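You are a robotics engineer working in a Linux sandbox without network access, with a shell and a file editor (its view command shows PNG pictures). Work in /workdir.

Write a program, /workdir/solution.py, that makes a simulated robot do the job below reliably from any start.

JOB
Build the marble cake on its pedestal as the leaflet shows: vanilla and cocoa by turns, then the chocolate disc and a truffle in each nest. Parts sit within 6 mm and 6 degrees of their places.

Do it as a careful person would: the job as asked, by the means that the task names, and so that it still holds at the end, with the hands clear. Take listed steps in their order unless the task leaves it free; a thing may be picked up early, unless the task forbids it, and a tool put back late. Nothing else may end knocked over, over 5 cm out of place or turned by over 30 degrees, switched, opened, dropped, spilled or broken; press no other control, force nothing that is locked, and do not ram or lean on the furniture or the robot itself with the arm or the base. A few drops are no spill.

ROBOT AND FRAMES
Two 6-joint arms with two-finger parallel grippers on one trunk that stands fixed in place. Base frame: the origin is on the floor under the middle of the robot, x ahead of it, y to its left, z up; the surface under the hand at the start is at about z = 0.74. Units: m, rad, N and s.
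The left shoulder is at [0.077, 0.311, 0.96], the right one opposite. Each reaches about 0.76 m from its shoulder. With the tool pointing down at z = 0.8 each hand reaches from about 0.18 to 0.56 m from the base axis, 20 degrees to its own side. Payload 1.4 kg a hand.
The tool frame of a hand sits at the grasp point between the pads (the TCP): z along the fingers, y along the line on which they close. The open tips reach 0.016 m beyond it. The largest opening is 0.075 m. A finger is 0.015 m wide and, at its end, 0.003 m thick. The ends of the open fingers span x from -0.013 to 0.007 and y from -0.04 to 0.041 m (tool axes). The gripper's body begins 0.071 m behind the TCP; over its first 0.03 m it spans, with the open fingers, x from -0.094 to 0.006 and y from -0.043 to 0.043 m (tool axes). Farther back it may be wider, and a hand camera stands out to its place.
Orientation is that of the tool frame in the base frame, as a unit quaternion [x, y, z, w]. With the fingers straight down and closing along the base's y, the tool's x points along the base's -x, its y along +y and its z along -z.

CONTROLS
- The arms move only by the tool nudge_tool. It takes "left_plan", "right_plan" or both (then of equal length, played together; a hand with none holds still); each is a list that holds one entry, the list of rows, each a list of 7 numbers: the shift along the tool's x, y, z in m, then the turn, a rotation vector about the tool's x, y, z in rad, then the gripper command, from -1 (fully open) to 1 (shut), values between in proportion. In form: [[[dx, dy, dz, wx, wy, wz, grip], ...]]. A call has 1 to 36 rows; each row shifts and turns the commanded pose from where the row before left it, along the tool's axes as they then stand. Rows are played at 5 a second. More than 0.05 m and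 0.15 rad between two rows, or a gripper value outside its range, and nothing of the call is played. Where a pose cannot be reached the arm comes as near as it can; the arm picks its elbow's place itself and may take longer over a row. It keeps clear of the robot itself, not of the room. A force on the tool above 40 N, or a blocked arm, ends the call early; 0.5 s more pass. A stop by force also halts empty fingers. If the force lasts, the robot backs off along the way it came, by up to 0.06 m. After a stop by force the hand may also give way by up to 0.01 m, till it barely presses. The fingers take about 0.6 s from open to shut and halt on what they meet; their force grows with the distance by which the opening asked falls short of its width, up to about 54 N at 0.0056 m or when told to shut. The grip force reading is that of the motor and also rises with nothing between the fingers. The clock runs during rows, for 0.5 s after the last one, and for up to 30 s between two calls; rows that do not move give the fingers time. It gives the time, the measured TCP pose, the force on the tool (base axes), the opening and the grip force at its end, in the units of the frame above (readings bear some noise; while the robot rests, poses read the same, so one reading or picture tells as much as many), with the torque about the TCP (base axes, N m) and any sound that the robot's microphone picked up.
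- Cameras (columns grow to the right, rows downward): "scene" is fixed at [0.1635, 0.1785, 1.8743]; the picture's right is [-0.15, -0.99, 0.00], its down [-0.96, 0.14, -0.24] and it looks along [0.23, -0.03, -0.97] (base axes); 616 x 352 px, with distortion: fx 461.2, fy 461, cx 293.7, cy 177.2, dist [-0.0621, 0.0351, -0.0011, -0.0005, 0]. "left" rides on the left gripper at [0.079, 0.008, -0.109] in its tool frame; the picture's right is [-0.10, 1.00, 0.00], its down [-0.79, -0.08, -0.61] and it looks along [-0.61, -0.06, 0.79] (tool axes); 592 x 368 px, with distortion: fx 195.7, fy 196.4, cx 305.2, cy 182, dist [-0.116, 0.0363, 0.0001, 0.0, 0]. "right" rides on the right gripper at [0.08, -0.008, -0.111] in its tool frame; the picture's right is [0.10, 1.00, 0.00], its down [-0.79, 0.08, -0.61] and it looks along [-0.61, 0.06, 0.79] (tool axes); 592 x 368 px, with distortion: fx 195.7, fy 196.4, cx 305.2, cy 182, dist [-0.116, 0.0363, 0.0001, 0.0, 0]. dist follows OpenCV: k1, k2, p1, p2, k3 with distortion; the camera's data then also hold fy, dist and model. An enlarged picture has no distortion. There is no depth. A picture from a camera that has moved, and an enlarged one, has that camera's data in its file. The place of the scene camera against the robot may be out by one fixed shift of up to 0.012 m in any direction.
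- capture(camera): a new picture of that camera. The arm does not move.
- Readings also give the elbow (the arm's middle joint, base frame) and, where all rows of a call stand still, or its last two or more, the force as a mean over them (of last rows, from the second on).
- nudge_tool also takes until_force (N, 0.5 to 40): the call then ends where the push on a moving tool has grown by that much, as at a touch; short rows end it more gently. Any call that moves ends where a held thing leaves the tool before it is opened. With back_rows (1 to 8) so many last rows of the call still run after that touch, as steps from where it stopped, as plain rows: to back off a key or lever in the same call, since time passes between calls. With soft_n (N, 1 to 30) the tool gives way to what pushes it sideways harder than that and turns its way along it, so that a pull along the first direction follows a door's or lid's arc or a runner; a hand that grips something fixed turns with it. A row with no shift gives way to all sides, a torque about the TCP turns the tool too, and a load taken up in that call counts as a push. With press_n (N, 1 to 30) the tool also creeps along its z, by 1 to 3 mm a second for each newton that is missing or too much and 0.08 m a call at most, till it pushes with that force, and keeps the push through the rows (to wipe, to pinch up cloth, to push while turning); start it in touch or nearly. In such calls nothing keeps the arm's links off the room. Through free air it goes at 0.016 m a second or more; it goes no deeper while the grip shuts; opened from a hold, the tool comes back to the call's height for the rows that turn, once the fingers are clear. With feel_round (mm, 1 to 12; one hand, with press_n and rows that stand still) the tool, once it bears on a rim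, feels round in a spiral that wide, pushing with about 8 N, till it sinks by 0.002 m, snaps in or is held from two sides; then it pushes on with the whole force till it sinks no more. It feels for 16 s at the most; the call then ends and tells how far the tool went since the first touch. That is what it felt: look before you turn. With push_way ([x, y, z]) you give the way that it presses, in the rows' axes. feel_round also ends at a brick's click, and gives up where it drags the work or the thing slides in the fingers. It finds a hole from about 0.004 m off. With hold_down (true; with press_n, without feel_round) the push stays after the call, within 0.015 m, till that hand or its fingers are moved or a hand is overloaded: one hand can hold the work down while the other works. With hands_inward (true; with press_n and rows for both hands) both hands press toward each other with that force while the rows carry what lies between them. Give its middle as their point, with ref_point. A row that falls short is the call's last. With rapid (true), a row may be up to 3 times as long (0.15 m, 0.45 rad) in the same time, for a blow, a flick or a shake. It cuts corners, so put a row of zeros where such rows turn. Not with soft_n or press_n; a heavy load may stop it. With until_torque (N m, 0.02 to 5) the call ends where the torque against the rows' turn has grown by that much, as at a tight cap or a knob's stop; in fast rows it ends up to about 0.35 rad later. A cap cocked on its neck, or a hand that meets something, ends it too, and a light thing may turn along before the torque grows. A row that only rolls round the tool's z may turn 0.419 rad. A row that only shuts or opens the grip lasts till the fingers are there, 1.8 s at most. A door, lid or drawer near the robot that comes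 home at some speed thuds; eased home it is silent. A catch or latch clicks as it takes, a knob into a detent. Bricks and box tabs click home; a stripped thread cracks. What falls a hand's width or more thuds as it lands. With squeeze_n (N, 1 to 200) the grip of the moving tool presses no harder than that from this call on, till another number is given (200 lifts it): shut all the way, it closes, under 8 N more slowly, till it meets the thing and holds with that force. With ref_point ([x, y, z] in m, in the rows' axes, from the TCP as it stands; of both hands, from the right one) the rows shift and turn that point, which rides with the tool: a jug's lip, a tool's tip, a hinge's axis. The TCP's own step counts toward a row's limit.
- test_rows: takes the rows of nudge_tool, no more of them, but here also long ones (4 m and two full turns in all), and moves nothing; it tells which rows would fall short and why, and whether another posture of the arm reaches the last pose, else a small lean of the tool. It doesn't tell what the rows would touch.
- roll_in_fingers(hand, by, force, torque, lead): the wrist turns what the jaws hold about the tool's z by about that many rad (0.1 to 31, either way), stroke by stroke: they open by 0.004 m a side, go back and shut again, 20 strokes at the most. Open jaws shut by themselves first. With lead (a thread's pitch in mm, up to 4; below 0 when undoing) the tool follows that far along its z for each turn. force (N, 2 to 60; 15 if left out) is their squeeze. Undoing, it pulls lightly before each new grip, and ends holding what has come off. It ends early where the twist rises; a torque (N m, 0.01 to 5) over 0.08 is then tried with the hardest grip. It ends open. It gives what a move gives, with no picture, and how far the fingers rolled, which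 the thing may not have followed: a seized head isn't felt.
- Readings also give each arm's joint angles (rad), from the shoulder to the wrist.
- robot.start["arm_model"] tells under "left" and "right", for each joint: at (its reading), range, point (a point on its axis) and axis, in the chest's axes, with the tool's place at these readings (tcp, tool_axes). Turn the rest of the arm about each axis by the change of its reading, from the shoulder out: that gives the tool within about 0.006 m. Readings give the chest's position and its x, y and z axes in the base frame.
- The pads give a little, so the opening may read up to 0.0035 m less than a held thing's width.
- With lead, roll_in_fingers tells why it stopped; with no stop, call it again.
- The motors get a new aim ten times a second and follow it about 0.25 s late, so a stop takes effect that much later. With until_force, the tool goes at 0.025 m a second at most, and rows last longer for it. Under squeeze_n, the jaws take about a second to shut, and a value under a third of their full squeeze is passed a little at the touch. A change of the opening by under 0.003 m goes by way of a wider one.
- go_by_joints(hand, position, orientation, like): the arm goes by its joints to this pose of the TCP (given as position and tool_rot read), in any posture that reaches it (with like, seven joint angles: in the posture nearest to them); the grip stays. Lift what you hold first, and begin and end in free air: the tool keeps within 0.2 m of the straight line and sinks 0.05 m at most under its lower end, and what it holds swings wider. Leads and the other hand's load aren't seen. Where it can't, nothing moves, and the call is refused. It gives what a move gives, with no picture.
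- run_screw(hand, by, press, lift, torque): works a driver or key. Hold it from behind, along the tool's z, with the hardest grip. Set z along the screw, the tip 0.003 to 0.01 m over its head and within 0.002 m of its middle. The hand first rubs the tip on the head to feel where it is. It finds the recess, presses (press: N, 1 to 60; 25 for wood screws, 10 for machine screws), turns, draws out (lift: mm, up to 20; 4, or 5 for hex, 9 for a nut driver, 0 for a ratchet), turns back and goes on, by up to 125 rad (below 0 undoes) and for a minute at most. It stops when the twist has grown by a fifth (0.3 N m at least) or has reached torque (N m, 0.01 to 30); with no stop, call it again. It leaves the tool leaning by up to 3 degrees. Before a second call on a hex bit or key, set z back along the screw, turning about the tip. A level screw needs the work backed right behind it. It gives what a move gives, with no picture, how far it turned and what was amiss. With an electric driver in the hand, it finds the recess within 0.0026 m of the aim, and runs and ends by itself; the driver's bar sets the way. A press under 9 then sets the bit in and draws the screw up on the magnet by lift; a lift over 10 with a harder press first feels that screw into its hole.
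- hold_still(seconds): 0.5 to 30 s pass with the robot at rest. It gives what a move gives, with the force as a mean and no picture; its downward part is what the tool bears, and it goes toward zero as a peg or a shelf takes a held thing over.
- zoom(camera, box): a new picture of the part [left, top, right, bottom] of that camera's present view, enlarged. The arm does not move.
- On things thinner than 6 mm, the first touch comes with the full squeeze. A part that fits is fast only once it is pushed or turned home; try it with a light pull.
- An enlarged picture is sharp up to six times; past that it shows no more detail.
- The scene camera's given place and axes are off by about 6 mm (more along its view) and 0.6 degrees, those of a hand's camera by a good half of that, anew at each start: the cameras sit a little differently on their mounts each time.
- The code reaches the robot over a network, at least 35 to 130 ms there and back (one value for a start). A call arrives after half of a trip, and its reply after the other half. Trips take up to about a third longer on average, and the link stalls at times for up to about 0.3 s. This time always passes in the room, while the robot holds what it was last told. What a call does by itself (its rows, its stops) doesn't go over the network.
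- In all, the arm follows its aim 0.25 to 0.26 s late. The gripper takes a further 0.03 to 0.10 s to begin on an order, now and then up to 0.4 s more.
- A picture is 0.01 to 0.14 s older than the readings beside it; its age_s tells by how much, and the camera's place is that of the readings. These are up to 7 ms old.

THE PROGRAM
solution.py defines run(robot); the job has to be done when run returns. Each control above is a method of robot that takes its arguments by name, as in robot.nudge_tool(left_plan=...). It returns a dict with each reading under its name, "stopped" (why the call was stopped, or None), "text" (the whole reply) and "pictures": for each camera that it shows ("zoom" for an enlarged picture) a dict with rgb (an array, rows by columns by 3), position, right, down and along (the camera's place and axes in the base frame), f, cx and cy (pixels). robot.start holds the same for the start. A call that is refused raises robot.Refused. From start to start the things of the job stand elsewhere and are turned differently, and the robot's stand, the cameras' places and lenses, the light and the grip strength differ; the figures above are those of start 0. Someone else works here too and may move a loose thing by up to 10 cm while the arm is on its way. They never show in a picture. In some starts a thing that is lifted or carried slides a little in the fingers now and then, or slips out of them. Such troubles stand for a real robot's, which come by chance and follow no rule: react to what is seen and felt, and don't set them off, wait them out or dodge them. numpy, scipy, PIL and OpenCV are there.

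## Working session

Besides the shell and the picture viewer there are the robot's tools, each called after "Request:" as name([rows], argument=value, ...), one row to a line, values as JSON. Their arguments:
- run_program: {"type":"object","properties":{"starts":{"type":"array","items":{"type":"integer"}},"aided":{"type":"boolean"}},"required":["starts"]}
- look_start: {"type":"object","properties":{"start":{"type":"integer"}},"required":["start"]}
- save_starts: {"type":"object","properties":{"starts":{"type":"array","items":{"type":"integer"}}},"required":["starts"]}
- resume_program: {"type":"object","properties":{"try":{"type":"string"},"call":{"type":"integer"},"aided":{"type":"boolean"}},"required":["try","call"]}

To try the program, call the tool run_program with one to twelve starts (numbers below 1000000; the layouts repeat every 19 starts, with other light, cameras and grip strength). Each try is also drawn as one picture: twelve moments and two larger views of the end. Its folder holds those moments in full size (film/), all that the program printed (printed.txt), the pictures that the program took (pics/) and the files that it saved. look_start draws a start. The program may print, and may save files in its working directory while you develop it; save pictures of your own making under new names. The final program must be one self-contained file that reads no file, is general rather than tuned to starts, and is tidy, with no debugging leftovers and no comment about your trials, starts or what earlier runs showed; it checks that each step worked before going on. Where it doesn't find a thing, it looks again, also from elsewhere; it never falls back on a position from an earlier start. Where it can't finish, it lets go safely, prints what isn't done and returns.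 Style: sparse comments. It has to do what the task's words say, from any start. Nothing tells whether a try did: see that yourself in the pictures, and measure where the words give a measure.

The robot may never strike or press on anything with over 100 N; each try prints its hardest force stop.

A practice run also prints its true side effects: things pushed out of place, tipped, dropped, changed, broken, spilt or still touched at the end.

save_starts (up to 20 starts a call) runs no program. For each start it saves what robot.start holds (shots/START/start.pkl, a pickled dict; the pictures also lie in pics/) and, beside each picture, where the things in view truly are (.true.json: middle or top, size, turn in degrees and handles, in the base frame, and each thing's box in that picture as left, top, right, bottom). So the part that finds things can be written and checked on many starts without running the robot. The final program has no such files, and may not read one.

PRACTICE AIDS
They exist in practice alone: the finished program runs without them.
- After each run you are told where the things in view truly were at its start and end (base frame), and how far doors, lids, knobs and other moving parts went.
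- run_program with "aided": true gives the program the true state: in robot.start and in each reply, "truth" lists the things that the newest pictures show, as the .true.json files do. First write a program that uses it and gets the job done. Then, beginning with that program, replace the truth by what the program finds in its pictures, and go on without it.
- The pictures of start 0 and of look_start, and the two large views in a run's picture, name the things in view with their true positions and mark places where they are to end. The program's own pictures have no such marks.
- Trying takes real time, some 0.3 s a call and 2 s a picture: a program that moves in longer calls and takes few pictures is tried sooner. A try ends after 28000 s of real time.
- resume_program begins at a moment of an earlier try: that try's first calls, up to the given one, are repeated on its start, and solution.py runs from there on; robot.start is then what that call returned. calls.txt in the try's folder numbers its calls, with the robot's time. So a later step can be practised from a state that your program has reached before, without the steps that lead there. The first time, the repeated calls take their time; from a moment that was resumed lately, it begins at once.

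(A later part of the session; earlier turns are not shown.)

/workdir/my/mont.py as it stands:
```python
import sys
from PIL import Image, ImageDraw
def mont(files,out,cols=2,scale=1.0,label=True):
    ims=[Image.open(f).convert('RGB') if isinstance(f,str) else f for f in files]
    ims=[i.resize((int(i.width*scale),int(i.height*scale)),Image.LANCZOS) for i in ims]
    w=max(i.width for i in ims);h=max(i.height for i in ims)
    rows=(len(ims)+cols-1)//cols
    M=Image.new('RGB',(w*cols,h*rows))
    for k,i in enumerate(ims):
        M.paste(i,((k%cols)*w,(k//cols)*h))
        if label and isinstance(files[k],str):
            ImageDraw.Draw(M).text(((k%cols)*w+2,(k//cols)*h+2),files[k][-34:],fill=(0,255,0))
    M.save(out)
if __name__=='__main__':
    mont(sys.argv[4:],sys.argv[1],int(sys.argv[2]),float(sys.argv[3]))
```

```bash
cd /workdir; head -70 runs/003_start8/printed.txt | cut -c1-190; ls runs/003_start8/pics | grep png | tr '\n' ' '; python my/mont.py my/a.png 3 1 $(ls runs/003_start8/pics/*.png | sed -n 4,12p); python my/mont.py my/b.png 3 1 $(ls runs/003_start8/pics/*.png | sed -n 13,22p)
```

```text
/workdir/runs/003_start8 ['.link', 'solution.py', 'printed.txt', 'pics']
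start 0.0 [0.2654, 0.071, 0.9743] [0.006, 1.0, 0.002, 0.006] [-0.4, 0.7, 1.0] 0.0752 0.0 [0.749, 0.248, 0.0, 1.566, 1.321, 1.581, 0.737] None ['scene', 'right', 'left']
zoom 1.2154920101165771
zoom 0.651390790939331
zoom 0.6266775131225586
zoom 0.5936069488525391
zoom 0.6293926239013672
zoom 0.5745506286621094
0.74 1.4 [0.2655, 0.0711, 0.9743] [0.006, 1.0, 0.002, 0.006] [0.3, 0.5, 0.2] 0.0752 0.1 [0.749, 0.248, 0.0, 1.566, 1.319, 1.581, 0.737] None []
time: 1.4
left_position: [0.2655, 0.0711, 0.9743]
left_tool_rot: [0.006, 1.0, 0.002, 0.006]
left_force: [0.3, 0.5, 0.2]
left_mean force: [-0.14, -0.02, 0.24]
left_ft_torque: [0.01, 0.02, 0.0]
left_opening: 0.0752
left_grip_force: 0.1
left_joint angles: [0.749, 0.248, 0.0, 1.566, 1.319, 1.581, 0.737]
left_elbow: [0.1218, 0.2435, 1.2142]
right_position: [0.3174, -0.2348, 0.9727]
right_tool_rot: [-0.004, 1.0, 0.005, 0.0]
right_force: [0.1, 0.2, -0.4]
right_mean force: [0.28, 0.06, 0.0]
right_ft_torque: [0.03, -0.01, -0.02]
right_opening: 0.0751
right_grip_force: 0.1
right_joint angles: [0.209, 0.136, 0.0, 1.709, 1.295, 1.56, 0.201]
right_elbow: [0.1138, -0.2902, 1.2218]
left joints allow a turn about the tool's z of: [2.967, -1.222]
chest position: [0.0001, -0.0001, 0.9601]
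chest axes: [[1.0, 0.0, 0.0], [0.0, 1.0, 0.0], [0.0, 0.0, 1.0]]
0.56 2.2 [0.2655, 0.0711, 0.9743] [0.006, 1.0, 0.002, 0.006] [-0.3, 0.7, 0.1] 0.0752 0.0 [0.749, 0.248, 0.0, 1.566, 1.319, 1.581, 0.737] None []
2.24 4.8 [0.3672, 0.4684, 0.9268] [-0.008, 1.0, 0.01, 0.006] [-1.8, -0.5, -0.9] 0.0752 0.0 [-0.443, 0.45, 0.0, 1.48, 1.192, 1.583, -0.428] None []
0.79 5.7 [0.3677, 0.4694, 0.9268] [0.001, 1.0, 0.009, 0.007] [-1.9, -0.2, -1.3] 0.0752 0.1 [-0.445, 0.452, 0.0, 1.478, 1.192, 1.58, -0.447] None []
1.60 6.9 [0.3678, 0.4695, 0.9268] [0.001, 1.0, 0.009, 0.007] [-2.1, -1.2, -1.3] 0.0752 0.0 [-0.445, 0.452, 0.0, 1.477, 1.192, 1.58, -0.447] None []
zoom 1.1022131443023682
zoom 0.6242153644561768
{'position': array([0.2858, 0.4753, 1.0367]), 'right': array([0.0989, 0.9949, 0.0184]), 'down': array([ 0.7775, -0.0888,  0.6226]), 'along': array([ 0.6211, -0.0473, -0.7823]), 'f': 554.1, '
0.54 8.1 [0.3687, 0.4702, 0.9279] [0.001, 1.0, 0.009, 0.009] [-1.7, -1.5, -0.5] 0.0752 0.0 [-0.445, 0.452, 0.0, 1.473, 1.194, 1.58, -0.449] None []
0.79 8.9 [0.3688, 0.4703, 0.9281] [0.002, 1.0, 0.009, 0.009] [-2.9, -1.3, -1.1] 0.0752 0.0 [-0.445, 0.452, 0.0, 1.471, 1.196, 1.58, -0.449] None []
0.60 9.7 [0.3687, 0.4706, 0.9282] [0.003, 1.0, 0.009, 0.009] [-2.6, -2.2, -0.6] 0.0752 0.0 [-0.447, 0.452, 0.0, 1.471, 1.196, 1.58, -0.452] None []
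0.86 10.5 [0.3697, 0.4712, 0.9293] [0.004, 1.0, 0.009, 0.01] [-1.8, -1.2, -0.8] 0.0752 0.1 [-0.447, 0.456, 0.0, 1.463, 1.197, 1.58, -0.456] None []
0.63 11.3 [0.3691, 0.4724, 0.9293] [0.004, 1.0, 0.01, 0.009] [-1.4, -2.2, -0.8] 0.0752 0.0 [-0.45, 0.456, 0.0, 1.461, 1.201, 1.58, -0.459] None []
1.27 12.2 [0.3697, 0.4732, 0.9299] [0.005, 1.0, 0.01, 0.01] [-2.2, -1.4, -0.6] 0.0752 0.0 [-0.45, 0.456, 0.0, 1.457, 1.201, 1.58, -0.461] None []
0.75 12.9 [0.3696, 0.4743, 0.9295] [0.004, 1.0, 0.01, 0.01] [-1.9, -1.9, -0.2] 0.0752 0.0 [-0.454, 0.459, 0.0, 1.456, 1.203, 1.58, -0.463] None []
0.62 13.8 [0.37, 0.4746, 0.9291] [0.004, 1.0, 0.01, 0.01] [-1.4, -0.7, -1.2] 0.0752 0.1 [-0.454, 0.463, 0.0, 1.452, 1.203, 1.58, -0.464] None []
0.79 14.6 [0.37, 0.4747, 0.9292] [0.004, 1.0, 0.01, 0.01] [-2.8, -1.9, -1.0] 0.0752 0.0 [-0.454, 0.463, 0.0, 1.452, 1.203, 1.58, -0.464] None []
0.77 15.4 [0.3701, 0.4748, 0.9292] [0.004, 1.0, 0.01, 0.01] [-2.3, -1.9, -0.1] 0.0752 0.1 [-0.454, 0.463, 0.0, 1.452, 1.203, 1.58, -0.464] None []
0.66 16.2 [0.3701, 0.4748, 0.9295] [0.004, 1.0, 0.01, 0.01] [-0.8, -1.0, -1.3] 0.0752 0.1 [-0.454, 0.463, 0.0, 1.452, 1.203, 1.58, -0.463] None []
0.78 17.0 [0.3703, 0.4745, 0.9295] [0.005, 1.0, 0.01, 0.01] [-1.7, -0.4, -0.5] 0.0752 0.0 [-0.454, 0.463, 0.0, 1.452, 1.203, 1.58, -0.463] None []
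1.34 17.8 [0.3704, 0.4745, 0.9295] [0.005, 1.0, 0.01, 0.01] [-0.9, -1.0, -1.1] 0.0752 0.1 [-0.454, 0.463, 0.0, 1.452, 1.203, 1.58, -0.463] None []
0.78 18.6 [0.3707, 0.4739, 0.9295] [0.006, 1.0, 0.01, 0.01] [-0.5, -0.9, 0.5] 0.0752 0.3 [-0.452, 0.463, 0.0, 1.452, 1.201, 1.58, -0.463] None []
0.76 19.4 [0.3711, 0.4732, 0.9294] [0.007, 1.0, 0.01, 0.01] [0.1, 0.4, 0.4] 0.0752 0.0 [-0.449, 0.463, 0.0, 1.452, 1.201, 1.58, -0.463] None []
0.76 20.2 [0.3712, 0.473, 0.9293] [0.007, 1.0, 0.01, 0.01] [0.0, 0.6, 0.1] 0.0752 0.0 [-0.449, 0.463, 0.0, 1.452, 1.201, 1.58, -0.463] None []
0.76 21.0 [0.3712, 0.4728, 0.9293] [0.007, 1.0, 0.01, 0.01] [-0.3, -0.2, -0.2] 0.0752 0.1 [-0.449, 0.463, 0.0, 1.452, 1.201, 1.58, -0.463] None []
0.76 21.8 [0.3713, 0.4728, 0.9293] [0.007, 1.0, 0.01, 0.01] [0.6, 0.5, 0.5] 0.0752 0.0 [-0.449, 0.461, 0.0, 1.454, 1.201, 1.58, -0.463] None []
0.75 22.6 [0.3712, 0.4727, 0.9292] [0.007, 1.0, 0.01, 0.01] [0.7, 0.4, 0.8] 0.0752 0.1 [-0.449, 0.461, 0.0, 1.454, 1.201, 1.578, -0.463] None []
1.22 23.4 [0.3711, 0.4727, 0.9293] [0.007, 1.0, 0.01, 0.01] [0.6, 1.0, 1.0] 0.0752 0.0 [-0.449, 0.461, 0.0, 1.454, 1.201, 1.578, -0.463] None []
0.73 24.2 [0.3699, 0.4722, 0.9281] [0.007, 1.0, 0.008, 0.008] [0.6, 0.9, -0.2] 0.0752 0.0 [-0.449, 0.461, 0.0, 1.459, 1.201, 1.578, -0.463] None []
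0.76 25.1 [0.3687, 0.472, 0.9273] [0.007, 1.0, 0.008, 0.006] [1.0, 0.9, 0.4] 0.0752 0.0 [-0.449, 0.461, 0.0, 1.463, 1.201, 1.578, -0.463] None []
0.72 25.9 [0.3673, 0.4713, 0.926] [0.007, 1.0, 0.006, 0.004] [2.2, 0.8, 0.5] 0.0752 0.0 [-0.449, 0.461, 0.0, 1.47, 1.201, 1.578, -0.463] None []
0.75 26.7 [0.3651, 0.4709, 0.9244] [0.006, 1.0, 0.004, 0.0] [2.0, 0.3, 0.7] 0.0752 0.1 [-0.45, 0.459, 0.0, 1.478, 1.201, 1.578, -0.463] None []
0.75 27.5 [0.3651, 0.4709, 0.9244] [0.006, 1.0, 0.004, 0.0] [1.6, 0.5, 0.4] 0.0752 0.1 [-0.45, 0.459, 0.0, 1.478, 1.201, 1.578, -0.463] None []
0.76 28.3 [0.3635, 0.4704, 0.9233] [0.005, 1.0, 0.003, -0.003] [2.8, 0.7, 0.8] 0.0752 0.2 [-0.452, 0.459, 0.0, 1.484, 1.201, 1.578, -0.463] None []
1.31 29.1 [0.3634, 0.4702, 0.9232] [0.005, 1.0, 0.003, -0.003] [1.5, 0.8, 0.6] 0.0752 0.1 [-0.452, 0.459, 0.0, 1.485, 1.201, 1.578, -0.463] None []
0.79 29.9 [0.3634, 0.4701, 0.9232] [0.006, 1.0, 0.003, -0.003] [1.0, 0.8, 1.4] 0.0752 0.1 [-0.45, 0.459, 0.0, 1.484, 1.201, 1.578, -0.463] None []
0.76 30.7 [0.3635, 0.47, 0.9232] [0.006, 1.0, 0.003, -0.003] [0.7, 0.1, -0.8] 0.0752 0.2 [-0.45, 0.459, 0.0, 1.484, 1.201, 1.578, -0.463] None []
0.84 31.5 [0.3637, 0.4696, 0.9231] [0.007, 1.0, 0.003, -0.003] [-0.8, -0.2, 0.0] 0.0752 0.0 [-0.449, 0.461, 0.0, 1.484, 1.201, 1.578, -0.463] None []
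0.62 32.3 [0.3637, 0.4696, 0.9231] [0.007, 1.0, 0.003, -0.003] [0.0, -0.7, -0.5] 0.0752 0.0 [-0.449, 0.461, 0.0, 1.484, 1.201, 1.578, -0.463] None []
0.62 33.1 [0.364, 0.4694, 0.9231] [0.007, 1.0, 0.003, -0.003] [-0.8, 0.2, 0.0] 0.0752 0.0 [-0.449, 0.461, 0.0, 1.484, 1.201, 1.578, -0.463] None []
000_left.png 000_right.png 000_scene.png 001_zoom.png 002_zoom.png 003_zoom.png 004_zoom.png 005_zoom.png 006_zoom.png 013_zoom.png 014_zoom.png 015_left.png 016_zoom.png 081_zoom.png 082_zoom.png 084_zoom.png 086_zoom.png 088_zoom.png 089_zoom.png 091_zoom.png 092_zoom.png 095_zoom.png 
```

View /workdir/my/a.png

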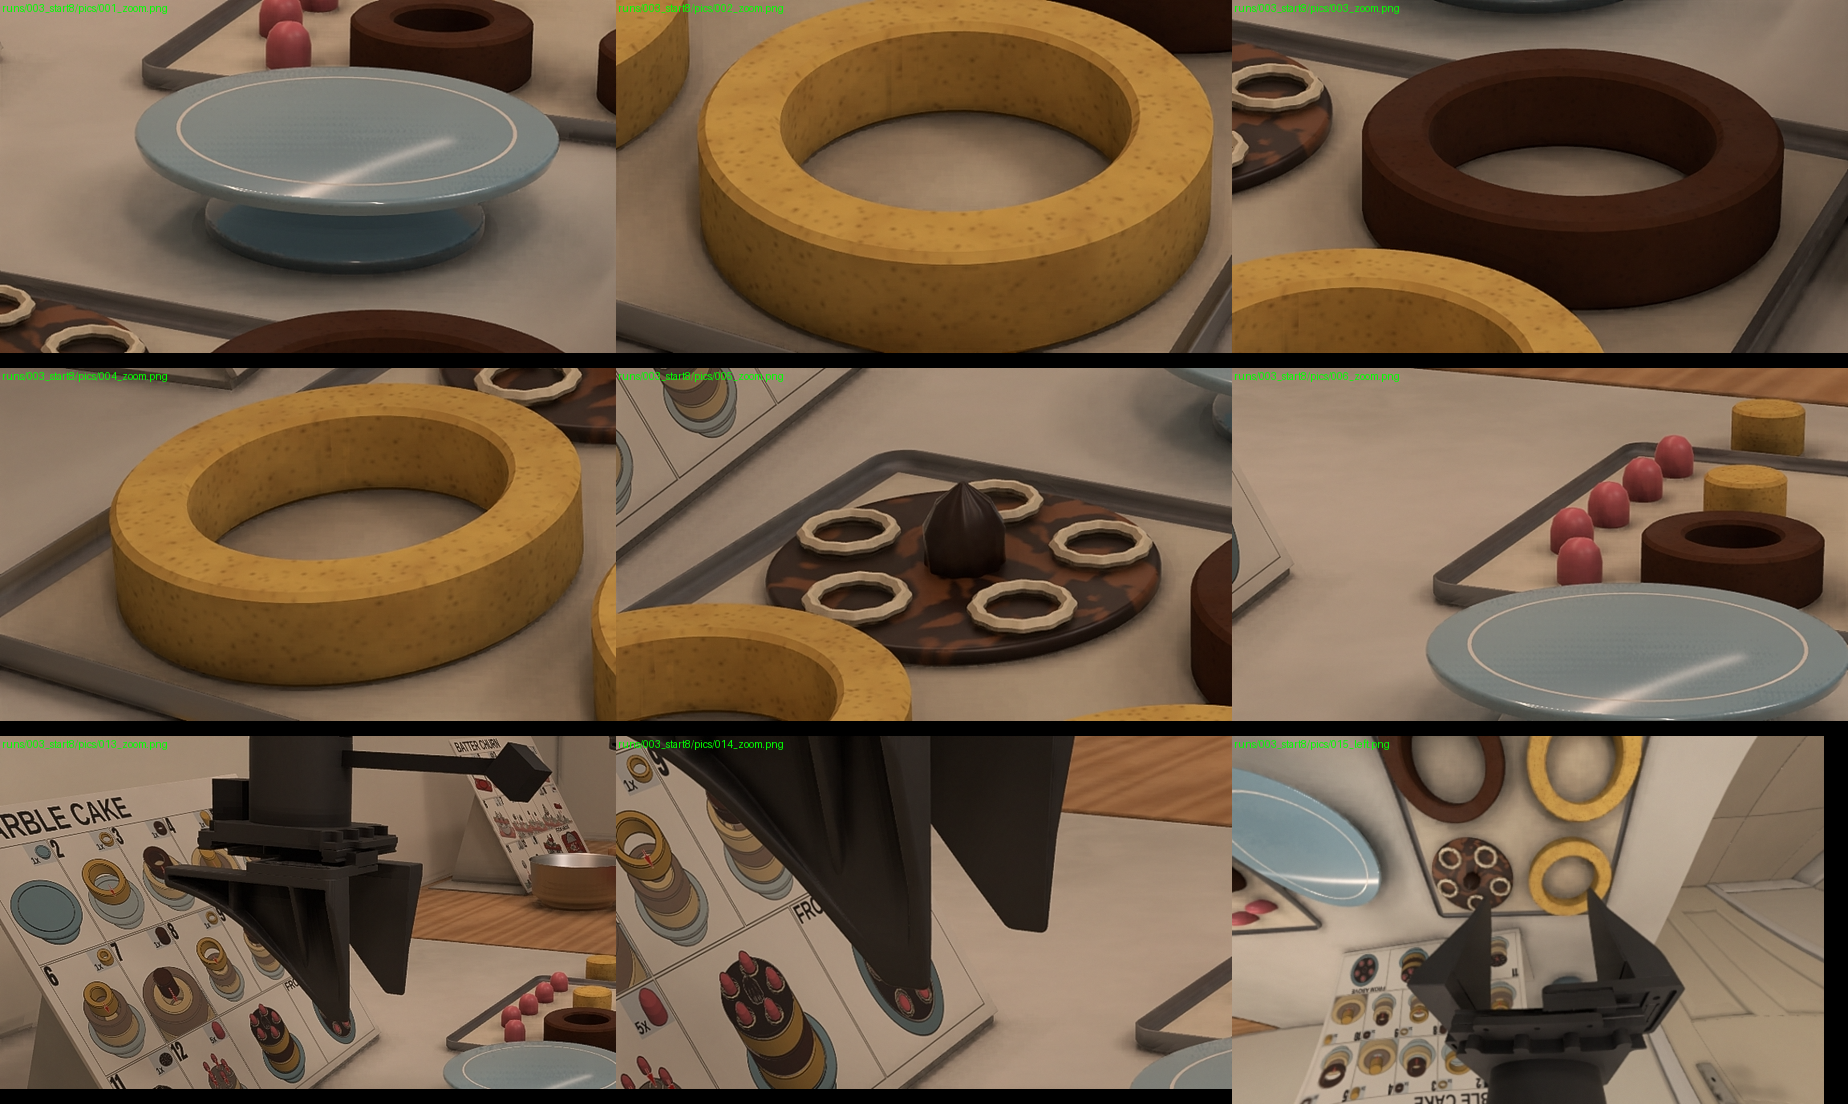

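View /workdir/my/b.png

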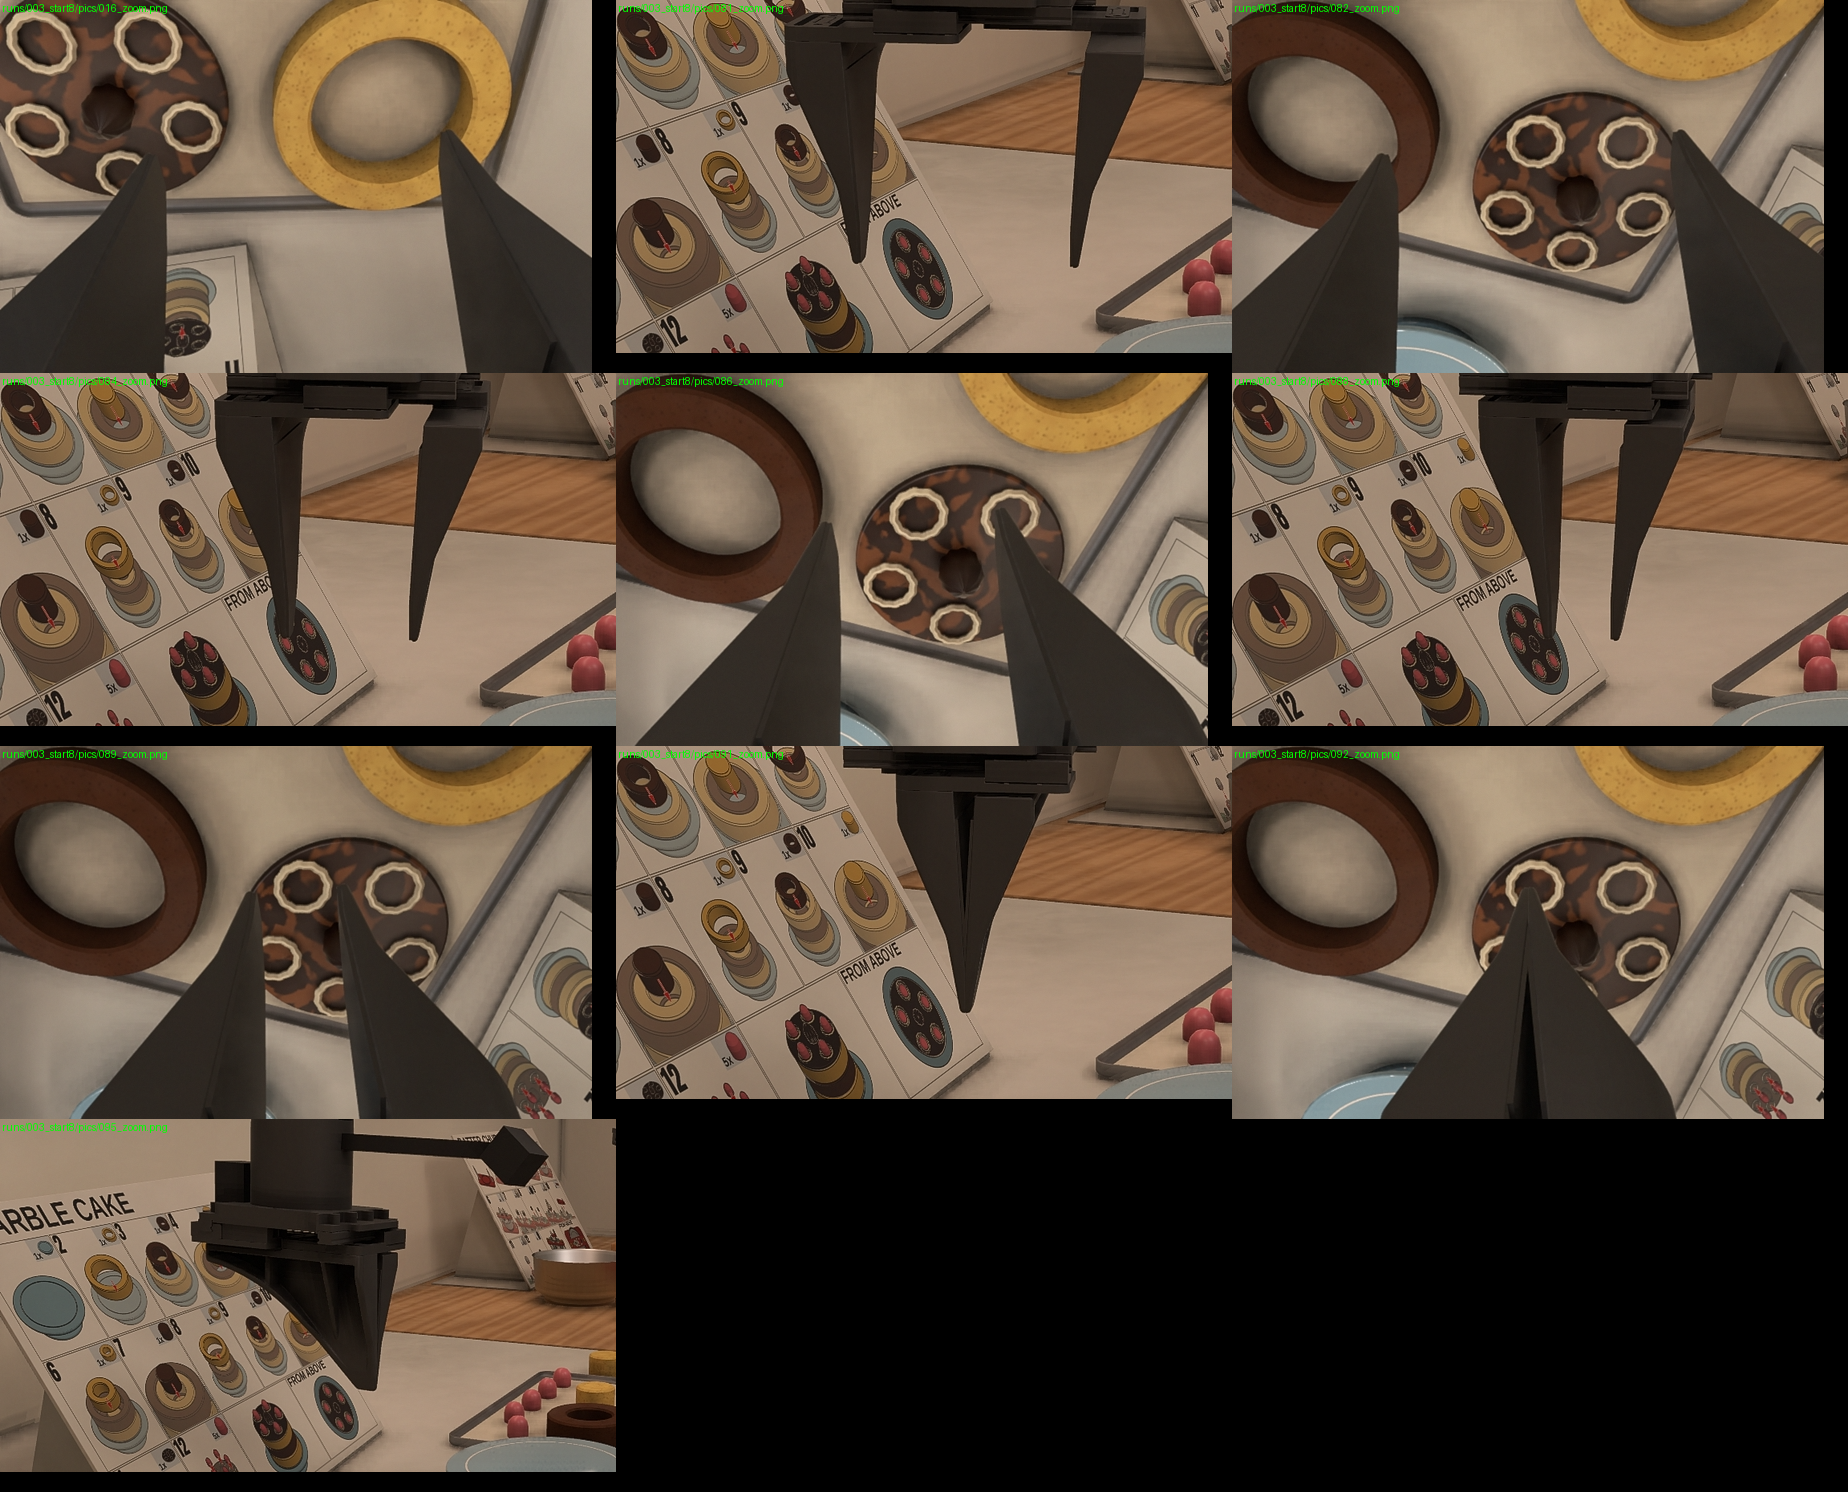

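```bash
cd /workdir; cat > my/kin.py <<'E'
import numpy as np
from scipy.spatial.transform import Rotation
DOWN=np.diag([-1.,1,-1])
def rot(v): return Rotation.from_rotvec(v).as_matrix()
def rotvec(R): return Rotation.from_matrix(R).as_rotvec()
def rx(a): return rot([a,0,0])
def ry(a): return rot([0,a,0])
def rz(a): return rot([0,0,a])
def pose(R=np.eye(3),p=(0,0,0)):
    T=np.eye(4);T[:3,:3]=R;T[:3,3]=p;return T
inv=np.linalg.inv
class Kin:
    def __init__(s,start,side):
        m=start['arm_model'][side]; keep=[0,1,3,4,5,6]
        P=np.array(m['point'])[keep]+start['chest position']; A=np.array(m['axis'])[keep]
        tool=pose(np.array(m['tool_axes']).T,np.add(m['tcp'],start['chest position']))
        s.base=np.array([P[0,0],P[0,1],P[1,2]]); s.a0=np.linalg.norm(P[1]-s.base)
        s.l1=np.linalg.norm(P[2]-P[1]); s.l2=np.linalg.norm(P[3]-P[2])
        W=P[5]+A[5]*((P[4]-P[5])@A[5]); s.l3=np.linalg.norm(W-P[3])
        s.w=tool[:3,:3].T@(W-tool[:3,3])
        u=s.joints(tool); az=rz(u[0])
        s.sign=np.sign([A[0,2],A[1]@az[:,1],A[2]@az[:,1],A[3]@az[:,1],A[4]@az[:,0],-A[5]@tool[:3,2]])
        s.zero=u-s.sign*np.array(m['at'])[keep]
        s.range=np.sort(np.array(m['range'])[keep]*s.sign[:,None]+s.zero[:,None],1)
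    def from_read(s,q): return s.sign*np.array(q)[[0,1,3,4,5,6]]+s.zero
    def joints(s,T):
        W=T[:3,3]+T[:3,:3]@s.w-s.base; az=np.arctan2(W[1],W[0])
        p,side,roll=Rotation.from_matrix(rz(-az)@T[:3,:3]@DOWN).as_euler('YXZ')
        r=np.hypot(W[0],W[1])-s.a0+s.l3*np.sin(p); h=W[2]+s.l3*np.cos(p)
        c=(r*r+h*h-s.l1**2-s.l2**2)/(2*s.l1*s.l2); el=np.arccos(np.clip(c,-1,1))
        sh=np.arctan2(r,h)-np.arctan2(s.l2*np.sin(el),s.l1+s.l2*np.cos(el))
        return np.array([az,sh,el,p-sh-el,side,roll])
    def tool(s,u):
        az,sh,el,q,side,roll=u; p=sh+el+q
        r=s.a0+s.l1*np.sin(sh)+s.l2*np.sin(sh+el)-s.l3*np.sin(p); h=s.l1*np.cos(sh)+s.l2*np.cos(sh+el)-s.l3*np.cos(p)
        R=rz(az)@ry(p)@rx(side)@rz(roll)@DOWN
        return pose(R,s.base+[r*np.cos(az),r*np.sin(az),h]-R@s.w)
def read(r,side): return pose(Rotation.from_quat(r[side+'_tool_rot']).as_matrix(),r[side+'_position'])
E
cat > solution.py <<'E'
import sys,pickle,time; sys.path.insert(0,'/workdir/my')
from kin import *
def run(robot):
    print('begin',time.time())
    rng=np.random.default_rng(1); log=[]
    tr=robot.start['truth']; P=np.array([t['centre'] for t in tr if 'pedestal' in t['name']][0])
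    for side in('left','right'):
        K=Kin(robot.start,side); print(vars(K))
        def at(p,yaw=0,tilt=0):
            az=np.arctan2(p[1]-K.base[1],p[0]-K.base[0]); return pose(rz(az+yaw)@ry(-tilt)@DOWN,p)
        cmd=[read(robot.start,side)]
        def send(path,tag,pic=None):
            rows=[]
            for T in path:
                D=inv(cmd[0])@T; rows.append([*map(float,D[:3,3]),*map(float,rotvec(D[:3,:3])),-1]); cmd[0]=T
            r=robot.nudge_tool(**{side+'_plan':[rows]})
            if r['stopped']: print(r['text'])
            e=dict(side=side,tag=tag,cmd=cmd[0],r={k:v for k,v in r.items() if k!='truth'})
            if pic=='wide': e['pic']=robot.capture(camera=side)['pictures'][side]
            elif pic: e['pic']=robot.zoom(camera=side,box=pic)['pictures']['zoom']
            log.append(e)
        def go(T,tag,pic=None,still=1):
            a,b=K.joints(cmd[0]),K.joints(T)
            n=int(max(np.linalg.norm(T[:3,3]-cmd[0][:3,3])/0.03,np.abs(a-b).max()/0.08,np.linalg.norm(rotvec(T[:3,:3]@cmd[0][:3,:3].T))/0.1))+1
            send([K.tool(a+(b-a)*(i+1)/n) for i in range(n)]+[T]*still,tag,pic)
        if side=='left':
            H=at([P[0],P[1],0.85],0,0.15)
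            go(H,'go',[0,0,592,368])
            r=robot.go_by_joints(hand=side,position=list(map(float,H[:3,3])),orientation=list(map(float,Rotation.from_matrix(H[:3,:3]).as_quat()))); print(r['text'])
            u0=K.joints(H)
            for i in range(24): go(K.tool(u0+rng.normal(0,1,6)*[.015,.015,.015,.025,.025,.03]),'rand',[130,0,480,218])
            for i in range(30): go(K.tool(u0+rng.normal(0,0.6,6)*[.015,.015,.015,.025,.025,.03]),'rand',None,i%2)
            pts=[([rng.uniform(.3,.48),y,rng.uniform(.84,.95)],rng.uniform(-.7,.7),rng.uniform(0,.35)) for y in np.linspace(0.03,.55,14)]
        else:
            pts=[([rng.uniform(.33,.5),y,rng.uniform(.84,.95)],rng.uniform(-.2,.7),rng.uniform(0,.3)) for y in np.linspace(-.2,.0,8)]
        for p,yaw,tilt in pts:
            T=at(p,yaw,tilt)
            if K.joints(T)[2]>0.45: go(T,'far','wide')
    pickle.dump((dict(robot.start),log),open('log.pkl','wb'))
    print('end',time.time())
E
```

```text
(no output)
```

Request:
run_program(starts=[0,5,15,9], aided=true)

```text
start 0: the program ran to its end; ended at 107 s after 123 calls; force stops 0; side effects: none; picture: runs/004_start0/film.png
truly, at the start (base frame, m): cake pedestal middle [0.411, 0.264, 0.76], turned -86.0 degrees; large vanilla ring middle [0.326, 0.619, 0.758], turned -88.0 degrees; small cocoa ring middle [0.309, 0.075, 0.758], turned -90.0 degrees; vanilla core middle [0.426, -0.028, 0.758], turned -90.0 degrees; large cocoa ring middle [0.332, 0.463, 0.758], turned -88.0 degrees; small vanilla ring middle [0.325, -0.112, 0.758], turned -21.0 degrees; cocoa core middle [0.505, -0.257, 0.754], turned 73.0 degrees; large vanilla ring middle [0.482, 0.624, 0.758], turned -88.0 degrees; small cocoa ring middle [0.429,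 0.075, 0.758], turned -90.0 degrees; vanilla core middle [0.391, -0.219, 0.754], turned -15.0 degrees; marbled chocolate disc middle [0.488, 0.468, 0.761], turned -88.0 degrees; pink truffle middle [0.515, 0.08, 0.755], turned -76.0 degrees; pink truffle middle [0.522, 0.042, 0.755], turned -90.0 degrees; pink truffle middle [0.522, -0.013, 0.755], turned -90.0 degrees; pink truffle middle [0.497, -0.067, 0.755], turned 140.0 degrees; pink truffle middle [0.503, -0.148, 0.755], turned 176.0 degrees
truly, at the end (base frame, m): cake pedestal middle [0.411, 0.264, 0.76], turned -86.0 degrees; large vanilla ring middle [0.326, 0.619, 0.758], turned -88.0 degrees; small cocoa ring middle [0.309, 0.075, 0.758], turned -90.0 degrees; vanilla core middle [0.426, -0.028, 0.758], turned -90.0 degrees; large cocoa ring middle [0.332, 0.463, 0.758], turned -88.0 degrees; small vanilla ring middle [0.325, -0.112, 0.758], turned -21.0 degrees; cocoa core middle [0.505, -0.257, 0.754], turned 73.0 degrees; large vanilla ring middle [0.482, 0.624, 0.758], turned -88.0 degrees; small cocoa ring middle [0.429, 0.075, 0.758], turned -90.0 degrees; vanilla core middle [0.391, -0.219, 0.754], turned -15.0 degrees; marbled chocolate disc middle [0.488, 0.468, 0.761], turned -88.0 degrees; pink truffle middle [0.515, 0.08, 0.755], turned -76.0 degrees; pink truffle middle [0.522, 0.042, 0.755], turned -90.0 degrees; pink truffle middle [0.522, -0.013, 0.755], turned -90.0 degrees; pink truffle middle [0.497, -0.067, 0.755], turned 140.0 degrees; pink truffle middle [0.503, -0.148, 0.755], turned 176.0 degrees
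begin 1797946812.3810616
{'base': array([0.0599, 0.3001, 0.9601]), 'a0': np.float64(0.02003397114902585), 'l1': np.float64(0.26396503556342454), 'l2': np.float64(0.25219107835131677), 'l3': np.float64(0.07398153821188061), 'w': array([-4.39555623e-02, -3.85925481e-06, -1.66320968e-01]), 'sign': array([-1.,  1.,  1.,  1.,  1.,  1.]), 'zero': array([ 2.80279456e-05,  1.49548776e-04, -2.40548896e-01, -2.90118552e+00,
       -1.57072111e+00, -5.24487953e-05]), 'range': array([[-3.01939197,  2.58311803],
       [-1.53574045,  2.05963955],
       [-0.2056389 ,  2.8137811 ],
       [-4.43707552, -1.36529552],
       [-1.53581111,  1.53596889],
       [-2.05954245,  2.05943755]])}
time: 3.6
left_position: [0.4113, 0.2644, 0.8564]
left_tool_rot: [0.057, 0.995, -0.006, 0.081]
left_force: [-1.5, 0.1, 0.1]
left_ft_torque: [-0.01, 0.0, -0.01]
left_opening: 0.0752
left_grip_force: 0.2
left_joint angles: [0.099, 0.414, 0.0, 1.81, 0.754, 1.566, -0.014]
left_elbow: [0.1842, 0.2855, 1.2032]
right_position: [0.2926, -0.1597, 1.0207]
right_tool_rot: [-0.003, 1.0, 0.004, -0.004]
right_force: [-0.4, 0.1, -0.4]
right_ft_torque: [-0.02, -0.02, 0.01]
right_opening: 0.0747
right_grip_force: 0.2
right_joint angles: [0.464, 0.157, 0.0, 1.494, 1.492, 1.559, 0.457]
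right_elbow: [0.1155, -0.2722, 1.2215]
chest position: [-0.0001, 0.0001, 0.9601]
chest axes: [[1.0, 0.0, 0.0], [0.0, 1.0, 0.0], [0.0, 0.0, 1.0]]
{'base': array([ 0.0599, -0.2999,  0.9601]), 'a0': np.float64(0.020035218990567587), 'l1': np.float64(0.2639616259989318), 'l2': np.float64(0.252244999950445), 'l3': np.float64(0.07401071788460452), 'w': array([-4.40813070e-02,  7.07898185e-05, -1.66204050e-01]), 'sign': array([ 1.,  1.,  1.,  1., -1., -1.]), 'zero': array([-1.81381177e-06,  9.55907327e-05, -2.40372286e-01, -2.90147147e+00,
        1.57087142e+00,  5.09860722e-06]), 'range': array([[-2.58309181,  3.01941819],
       [-1.53579441,  2.05958559],
       [-0.20546229,  2.81395771],
       [-4.43736147, -1.36558147],
       [-1.53581858,  1.53596142],
       [-2.0594849 ,  2.0594951 ]])}
end 1797946960.639621

start 5: the program ran to its end; ended at 101 s after 123 calls; force stops 0; side effects: none; picture: runs/004_start5/film.png
truly, at the start (base frame, m): cake pedestal middle [0.311, 0.151, 0.76], turned 168.0 degrees; large vanilla ring middle [0.264, 0.516, 0.758], turned -88.0 degrees; small cocoa ring middle [0.259, -0.025, 0.758], turned -90.0 degrees; vanilla core middle [0.41, -0.125, 0.758], turned 139.0 degrees; large cocoa ring middle [0.27, 0.36, 0.758], turned -88.0 degrees; small vanilla ring middle [0.259, -0.145, 0.758], turned -90.0 degrees; cocoa core middle [0.424, -0.333, 0.754], turned -47.0 degrees; large vanilla ring middle [0.419, 0.522, 0.758], turned -88.0 degrees; small cocoa ring middle [0.379, -0.025, 0.758], turned -90.0 degrees; vanilla core middle [0.339, -0.336, 0.754], turned -173.0 degrees; marbled chocolate disc middle [0.426, 0.366, 0.761], turned -88.0 degrees; pink truffle middle [0.472, -0.003, 0.755],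 turned -90.0 degrees; pink truffle middle [0.492, -0.046, 0.755], turned 89.0 degrees; pink truffle middle [0.472, -0.113, 0.755], turned -90.0 degrees; pink truffle middle [0.472, -0.168, 0.755], turned -90.0 degrees; pink truffle middle [0.447, -0.23, 0.755], turned -150.0 degrees
truly, at the end (base frame, m): cake pedestal middle [0.311, 0.151, 0.76], turned 168.0 degrees; large vanilla ring middle [0.264, 0.516, 0.758], turned -88.0 degrees; small cocoa ring middle [0.259, -0.025, 0.758], turned -90.0 degrees; vanilla core middle [0.41, -0.125, 0.758], turned 139.0 degrees; large cocoa ring middle [0.27, 0.36, 0.758], turned -88.0 degrees; small vanilla ring middle [0.259, -0.145, 0.758], turned -90.0 degrees; cocoa core middle [0.424, -0.333, 0.754], turned -47.0 degrees; large vanilla ring middle [0.419, 0.522, 0.758], turned -88.0 degrees; small cocoa ring middle [0.379, -0.025, 0.758], turned -90.0 degrees; vanilla core middle [0.339, -0.336, 0.754], turned -173.0 degrees; marbled chocolate disc middle [0.426, 0.366, 0.761], turned -88.0 degrees; pink truffle middle [0.472, -0.003, 0.755], turned -90.0 degrees; pink truffle middle [0.492, -0.046, 0.755], turned 89.0 degrees; pink truffle middle [0.472, -0.113, 0.755], turned -90.0 degrees; small ring tray middle [0.354, -0.113, 0.745], turned -90.0 degrees; large ring tray middle [0.345, 0.441, 0.745], turned -88.0 degrees
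begin 1797946808.8313026
{'base': array([0.06  , 0.3001, 0.96  ]), 'a0': np.float64(0.019940912717325666), 'l1': np.float64(0.2640436895667078), 'l2': np.float64(0.2522045796570712), 'l3': np.float64(0.07391923337101285), 'w': array([-4.39800106e-02,  2.18628211e-06, -1.66379187e-01]), 'sign': array([-1.,  1.,  1.,  1.,  1.,  1.]), 'zero': array([-1.67474106e-05,  2.01160624e-04, -2.40226911e-01, -2.90160077e+00,
       -1.57074190e+00, -5.28465679e-05]), 'range': array([[-3.01943675,  2.58307325],
       [-1.53568884,  2.05969116],
       [-0.20531691,  2.81410309],
       [-4.43749077, -1.36571077],
       [-1.5358319 ,  1.5359481 ],
       [-2.05954285,  2.05943715]])}
time: 3.6
left_position: [0.3114, 0.1529, 0.8464]
left_tool_rot: [0.258, 0.964, -0.012, 0.064]
left_force: [1.2, -0.9, -0.1]
left_ft_torque: [0.02, 0.0, -0.02]
left_opening: 0.075
left_grip_force: 0.1
left_joint angles: [0.534, 0.25, 0.0, 2.082, 0.681, 1.583, 0.012]
left_elbow: [0.1328, 0.2562, 1.2145]
right_position: [0.3077, -0.2475, 0.9743]
right_tool_rot: [-0.005, 1.0, 0.007, 0.002]
right_force: [-0.5, -0.6, -0.5]
right_ft_torque: [0.01, 0.01, 0.0]
right_opening: 0.0751
right_grip_force: 0.0
right_joint angles: [0.173, 0.086, 0.0, 1.758, 1.292, 1.557, 0.162]
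right_elbow: [0.1004, -0.295, 1.2245]
chest position: [-0.0, 0.0001, 0.96]
chest axes: [[1.0, 0.0, 0.0], [0.0, 1.0, 0.0], [0.0, 0.0, 1.0]]
{'base': array([ 0.06  , -0.2999,  0.96  ]), 'a0': np.float64(0.020008498194517242), 'l1': np.float64(0.2639725364502905), 'l2': np.float64(0.2521977200531361), 'l3': np.float64(0.07393879976206565), 'w': array([-4.39793069e-02,  7.12816390e-05, -1.66310336e-01]), 'sign': array([ 1.,  1.,  1.,  1., -1., -1.]), 'zero': array([ 6.10902164e-05,  2.73704487e-04, -2.40384265e-01, -2.90138866e+00,
        1.57085683e+00, -1.19586015e-04]), 'range': array([[-2.58302891,  3.01948109],
       [-1.5356163 ,  2.0597637 ],
       [-0.20547426,  2.81394574],
       [-4.43727866, -1.36549866],
       [-1.53583317,  1.53594683],
       [-2.05960959,  2.05937041]])}
end 1797946948.4167507

start 15: the program ran to its end; ended at 103 s after 123 calls; force stops 0; side effects: none; picture: runs/004_start15/film.png
truly, at the start (base frame, m): cake pedestal middle [0.484, 0.205, 0.76], turned -90.0 degrees; large vanilla ring middle [0.385, 0.566, 0.758], turned -90.0 degrees; small cocoa ring middle [0.359, 0.025, 0.758], turned -90.0 degrees; vanilla core middle [0.314, 0.183, 0.754], turned -23.0 degrees; large cocoa ring middle [0.384, 0.41, 0.758], turned -90.0 degrees; small vanilla ring middle [0.454, -0.284, 0.754], turned -98.0 degrees; cocoa core middle [0.51, -0.079, 0.758], turned -136.0 degrees; large vanilla ring middle [0.541, 0.565, 0.758], turned -90.0 degrees; small cocoa ring middle [0.479, 0.025, 0.758], turned -90.0 degrees; vanilla core middle [0.367, -0.184, 0.758], turned -135.0 degrees; marbled chocolate disc middle [0.54, 0.409, 0.761], turned -90.0 degrees; pink truffle middle [0.572, 0.047, 0.755], turned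 -90.0 degrees; pink truffle middle [0.572, -0.008, 0.755], turned -90.0 degrees; pink truffle middle [0.585, -0.051, 0.755], turned -99.0 degrees; pink truffle middle [0.58, -0.127, 0.755], turned 134.0 degrees; pink truffle middle [0.572, -0.173, 0.755], turned -90.0 degrees
truly, at the end (base frame, m): cake pedestal middle [0.484, 0.205, 0.76], turned -90.0 degrees; large vanilla ring middle [0.385, 0.566, 0.758], turned -90.0 degrees; small cocoa ring middle [0.359, 0.025, 0.758], turned -90.0 degrees; vanilla core middle [0.314, 0.183, 0.754], turned -23.0 degrees; large cocoa ring middle [0.384, 0.41, 0.758], turned -90.0 degrees; cocoa core middle [0.51, -0.079, 0.758], turned -136.0 degrees; large vanilla ring middle [0.541, 0.565, 0.758], turned -90.0 degrees; small cocoa ring middle [0.479, 0.025, 0.758], turned -90.0 degrees; vanilla core middle [0.367, -0.184, 0.758], turned -135.0 degrees; marbled chocolate disc middle [0.54, 0.409, 0.761], turned -90.0 degrees; pink truffle middle [0.572, 0.047, 0.755], turned -90.0 degrees; pink truffle middle [0.572, -0.008, 0.755], turned -90.0 degrees; pink truffle middle [0.585, -0.051, 0.755], turned -99.0 degrees; pink truffle middle [0.58, -0.127, 0.755], turned 134.0 degrees; pink truffle middle [0.572, -0.173, 0.755], turned -90.0 degrees; small ring tray middle [0.454, -0.063, 0.745], turned -90.0 degrees
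begin 1797946807.6087363
{'base': array([0.06  , 0.3002, 0.96  ]), 'a0': np.float64(0.02004794253782667), 'l1': np.float64(0.26396232685745147), 'l2': np.float64(0.2522613129276861), 'l3': np.float64(0.07400219087019438), 'w': array([-4.39945864e-02,  2.67369704e-05, -1.66340954e-01]), 'sign': array([-1.,  1.,  1.,  1.,  1.,  1.]), 'zero': array([-7.64758035e-05, -1.89937015e-04, -2.40042907e-01, -2.90126365e+00,
       -1.57080273e+00, -1.86943140e-06]), 'range': array([[-3.01949648,  2.58301352],
       [-1.53607994,  2.05930006],
       [-0.20513291,  2.81428709],
       [-4.43715365, -1.36537365],
       [-1.53589273,  1.53588727],
       [-2.05949187,  2.05948813]])}
time: 3.3
left_position: [0.4761, 0.2061, 0.8535]
left_tool_rot: [0.103, 0.992, -0.005, 0.065]
left_force: [-3.0, 0.4, -0.6]
left_ft_torque: [0.0, 0.03, 0.05]
left_opening: 0.0749
left_grip_force: 0.1
left_joint angles: [0.223, 0.721, 0.0, 1.335, 0.956, 1.576, 0.014]
left_elbow: [0.2489, 0.2577, 1.1589]
right_position: [0.313, -0.1136, 0.9733]
right_tool_rot: [-0.01, 1.0, 0.002, 0.002]
right_force: [0.0, -0.7, -0.4]
right_ft_torque: [-0.01, -0.01, 0.0]
right_opening: 0.0748
right_grip_force: 0.1
right_joint angles: [0.562, 0.298, 0.0, 1.506, 1.332, 1.569, 0.543]
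right_elbow: [0.1426, -0.2463, 1.213]
chest position: [-0.0, 0.0002, 0.96]
chest axes: [[1.0, 0.0, 0.0], [0.0, 1.0, 0.0], [0.0, 0.0, 1.0]]
{'base': array([ 0.06  , -0.2998,  0.96  ]), 'a0': np.float64(0.02000249984376952), 'l1': np.float64(0.2639898104094171), 'l2': np.float64(0.2522852750360195), 'l3': np.float64(0.07407073219401121), 'w': array([-4.40031639e-02,  2.46544647e-05, -1.66294149e-01]), 'sign': array([ 1.,  1.,  1.,  1., -1., -1.]), 'zero': array([-1.09417039e-05, -2.53775817e-04, -2.40039753e-01, -2.90139869e+00,
        1.57080409e+00, -5.96622556e-05]), 'range': array([[-2.58310094,  3.01940906],
       [-1.53614378,  2.05923622],
       [-0.20512975,  2.81429025],
       [-4.43728869, -1.36550869],
       [-1.53588591,  1.53589409],
       [-2.05954966,  2.05943034]])}
end 1797946950.714544

start 9: the program ran to its end; ended at 97 s after 123 calls; force stops 0; side effects: none; picture: runs/004_start9/film.png
truly, at the start (base frame, m): cake pedestal middle [0.378, 0.223, 0.76], turned -93.0 degrees; large vanilla ring middle [0.256, 0.578, 0.758], turned -87.0 degrees; small cocoa ring middle [0.259, 0.025, 0.758], turned -90.0 degrees; vanilla core middle [0.376, -0.078, 0.758], turned -90.0 degrees; large cocoa ring middle [0.265, 0.422, 0.758], turned -87.0 degrees; small vanilla ring middle [0.273, -0.129, 0.758], turned 146.0 degrees; cocoa core middle [0.385, -0.156, 0.758], turned 54.0 degrees; large vanilla ring middle [0.412, 0.587, 0.758], turned -87.0 degrees; small cocoa ring middle [0.379, 0.025, 0.758], turned -90.0 degrees; vanilla core middle [0.453, -0.25, 0.754], turned 63.0 degrees; marbled chocolate disc middle [0.421, 0.431, 0.761], turned -87.0 degrees; pink truffle middle [0.472, 0.047, 0.755], turned -90.0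 degrees; pink truffle middle [0.472, -0.008, 0.755], turned -90.0 degrees; pink truffle middle [0.472, -0.063, 0.755], turned -90.0 degrees; pink truffle middle [0.472, -0.118, 0.755], turned -90.0 degrees; pink truffle middle [0.472, -0.173, 0.755], turned -90.0 degrees
truly, at the end (base frame, m): cake pedestal middle [0.378, 0.223, 0.76], turned -93.0 degrees; large vanilla ring middle [0.256, 0.578, 0.758], turned -87.0 degrees; small cocoa ring middle [0.259, 0.025, 0.758], turned -90.0 degrees; vanilla core middle [0.376, -0.078, 0.758], turned -90.0 degrees; large cocoa ring middle [0.265, 0.422, 0.758], turned -87.0 degrees; small vanilla ring middle [0.273, -0.129, 0.758], turned 146.0 degrees; large vanilla ring middle [0.412, 0.587, 0.758], turned -87.0 degrees; small cocoa ring middle [0.379, 0.025, 0.758], turned -90.0 degrees; vanilla core middle [0.453, -0.25, 0.754], turned 63.0 degrees; marbled chocolate disc middle [0.421, 0.431, 0.761], turned -87.0 degrees; pink truffle middle [0.472, 0.047, 0.755], turned -90.0 degrees; pink truffle middle [0.472, -0.008, 0.755], turned -90.0 degrees; pink truffle middle [0.472, -0.063, 0.755], turned -90.0 degrees; pink truffle middle [0.472, -0.118, 0.755], turned -90.0 degrees; pink truffle middle [0.472, -0.173, 0.755], turned -90.0 degrees; small ring tray middle [0.354, -0.063, 0.745], turned -90.0 degrees
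begin 1797946807.6384592
{'base': array([0.0599, 0.3   , 0.96  ]), 'a0': np.float64(0.019942166381815184), 'l1': np.float64(0.26399054907325764), 'l2': np.float64(0.2522673581738232), 'l3': np.float64(0.07396786351157023), 'w': array([-4.40038865e-02, -1.88293093e-05, -1.66339544e-01]), 'sign': array([-1.,  1.,  1.,  1.,  1.,  1.]), 'zero': array([ 2.44946045e-05,  2.17394623e-04, -2.40517756e-01, -2.90138092e+00,
       -1.57078731e+00, -2.67563653e-05]), 'range': array([[-3.01939551,  2.58311449],
       [-1.53567261,  2.05970739],
       [-0.20560776,  2.81381224],
       [-4.43727092, -1.36549092],
       [-1.53587731,  1.53590269],
       [-2.05951676,  2.05946324]])}
time: 3.4
left_position: [0.3771, 0.2211, 0.8502]
left_tool_rot: [0.114, 0.991, -0.004, 0.068]
left_force: [0.5, -0.5, -0.3]
left_ft_torque: [0.01, 0.05, 0.06]
left_opening: 0.075
left_grip_force: 0.0
left_joint angles: [0.246, 0.358, 0.0, 1.918, 0.73, 1.583, 0.017]
left_elbow: [0.169, 0.2748, 1.205]
right_position: [0.3313, -0.2173, 0.9728]
right_tool_rot: [-0.005, 1.0, -0.007, 0.002]
right_force: [0.0, 0.1, -0.5]
right_ft_torque: [-0.05, 0.03, 0.03]
right_opening: 0.075
right_grip_force: 0.1
right_joint angles: [0.265, 0.206, 0.0, 1.625, 1.311, 1.585, 0.255]
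right_elbow: [0.1297, -0.2815, 1.2201]
chest position: [-0.0001, 0.0, 0.96]
chest axes: [[1.0, 0.0, 0.0], [0.0, 1.0, 0.0], [0.0, 0.0, 1.0]]
{'base': array([ 0.0599, -0.3   ,  0.96  ]), 'a0': np.float64(0.020014494747557322), 'l1': np.float64(0.2639571366718467), 'l2': np.float64(0.25219502374154806), 'l3': np.float64(0.0739950674093986), 'w': array([-4.39790148e-02, -4.26236786e-05, -1.66266952e-01]), 'sign': array([ 1.,  1.,  1.,  1., -1., -1.]), 'zero': array([-5.02560029e-07,  4.55518158e-07, -2.40378902e-01, -2.90125868e+00,
        1.57077569e+00,  1.30951198e-04]), 'range': array([[-2.5830905 ,  3.0194195 ],
       [-1.53588954,  2.05949046],
       [-0.2054689 ,  2.8139511 ],
       [-4.43714868, -1.36536868],
       [-1.53591431,  1.53586569],
       [-2.05935905,  2.05962095]])}
end 1797946956.3987787
```

```bash
cd /workdir; grep -E '^(begin|end)' runs/00[4-7]*/printed.txt; df -h . | tail -1
```

```text
runs/004_start0/printed.txt:begin 1797946812.3810616
runs/004_start0/printed.txt:end 1797946960.639621
runs/004_start15/printed.txt:begin 1797946807.6087363
runs/004_start15/printed.txt:end 1797946950.714544
runs/004_start5/printed.txt:begin 1797946808.8313026
runs/004_start5/printed.txt:end 1797946948.4167507
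runs/004_start9/printed.txt:begin 1797946807.6384592
runs/004_start9/printed.txt:end 1797946956.3987787
/dev/vda        252G  1.6G   80G   2% /
```

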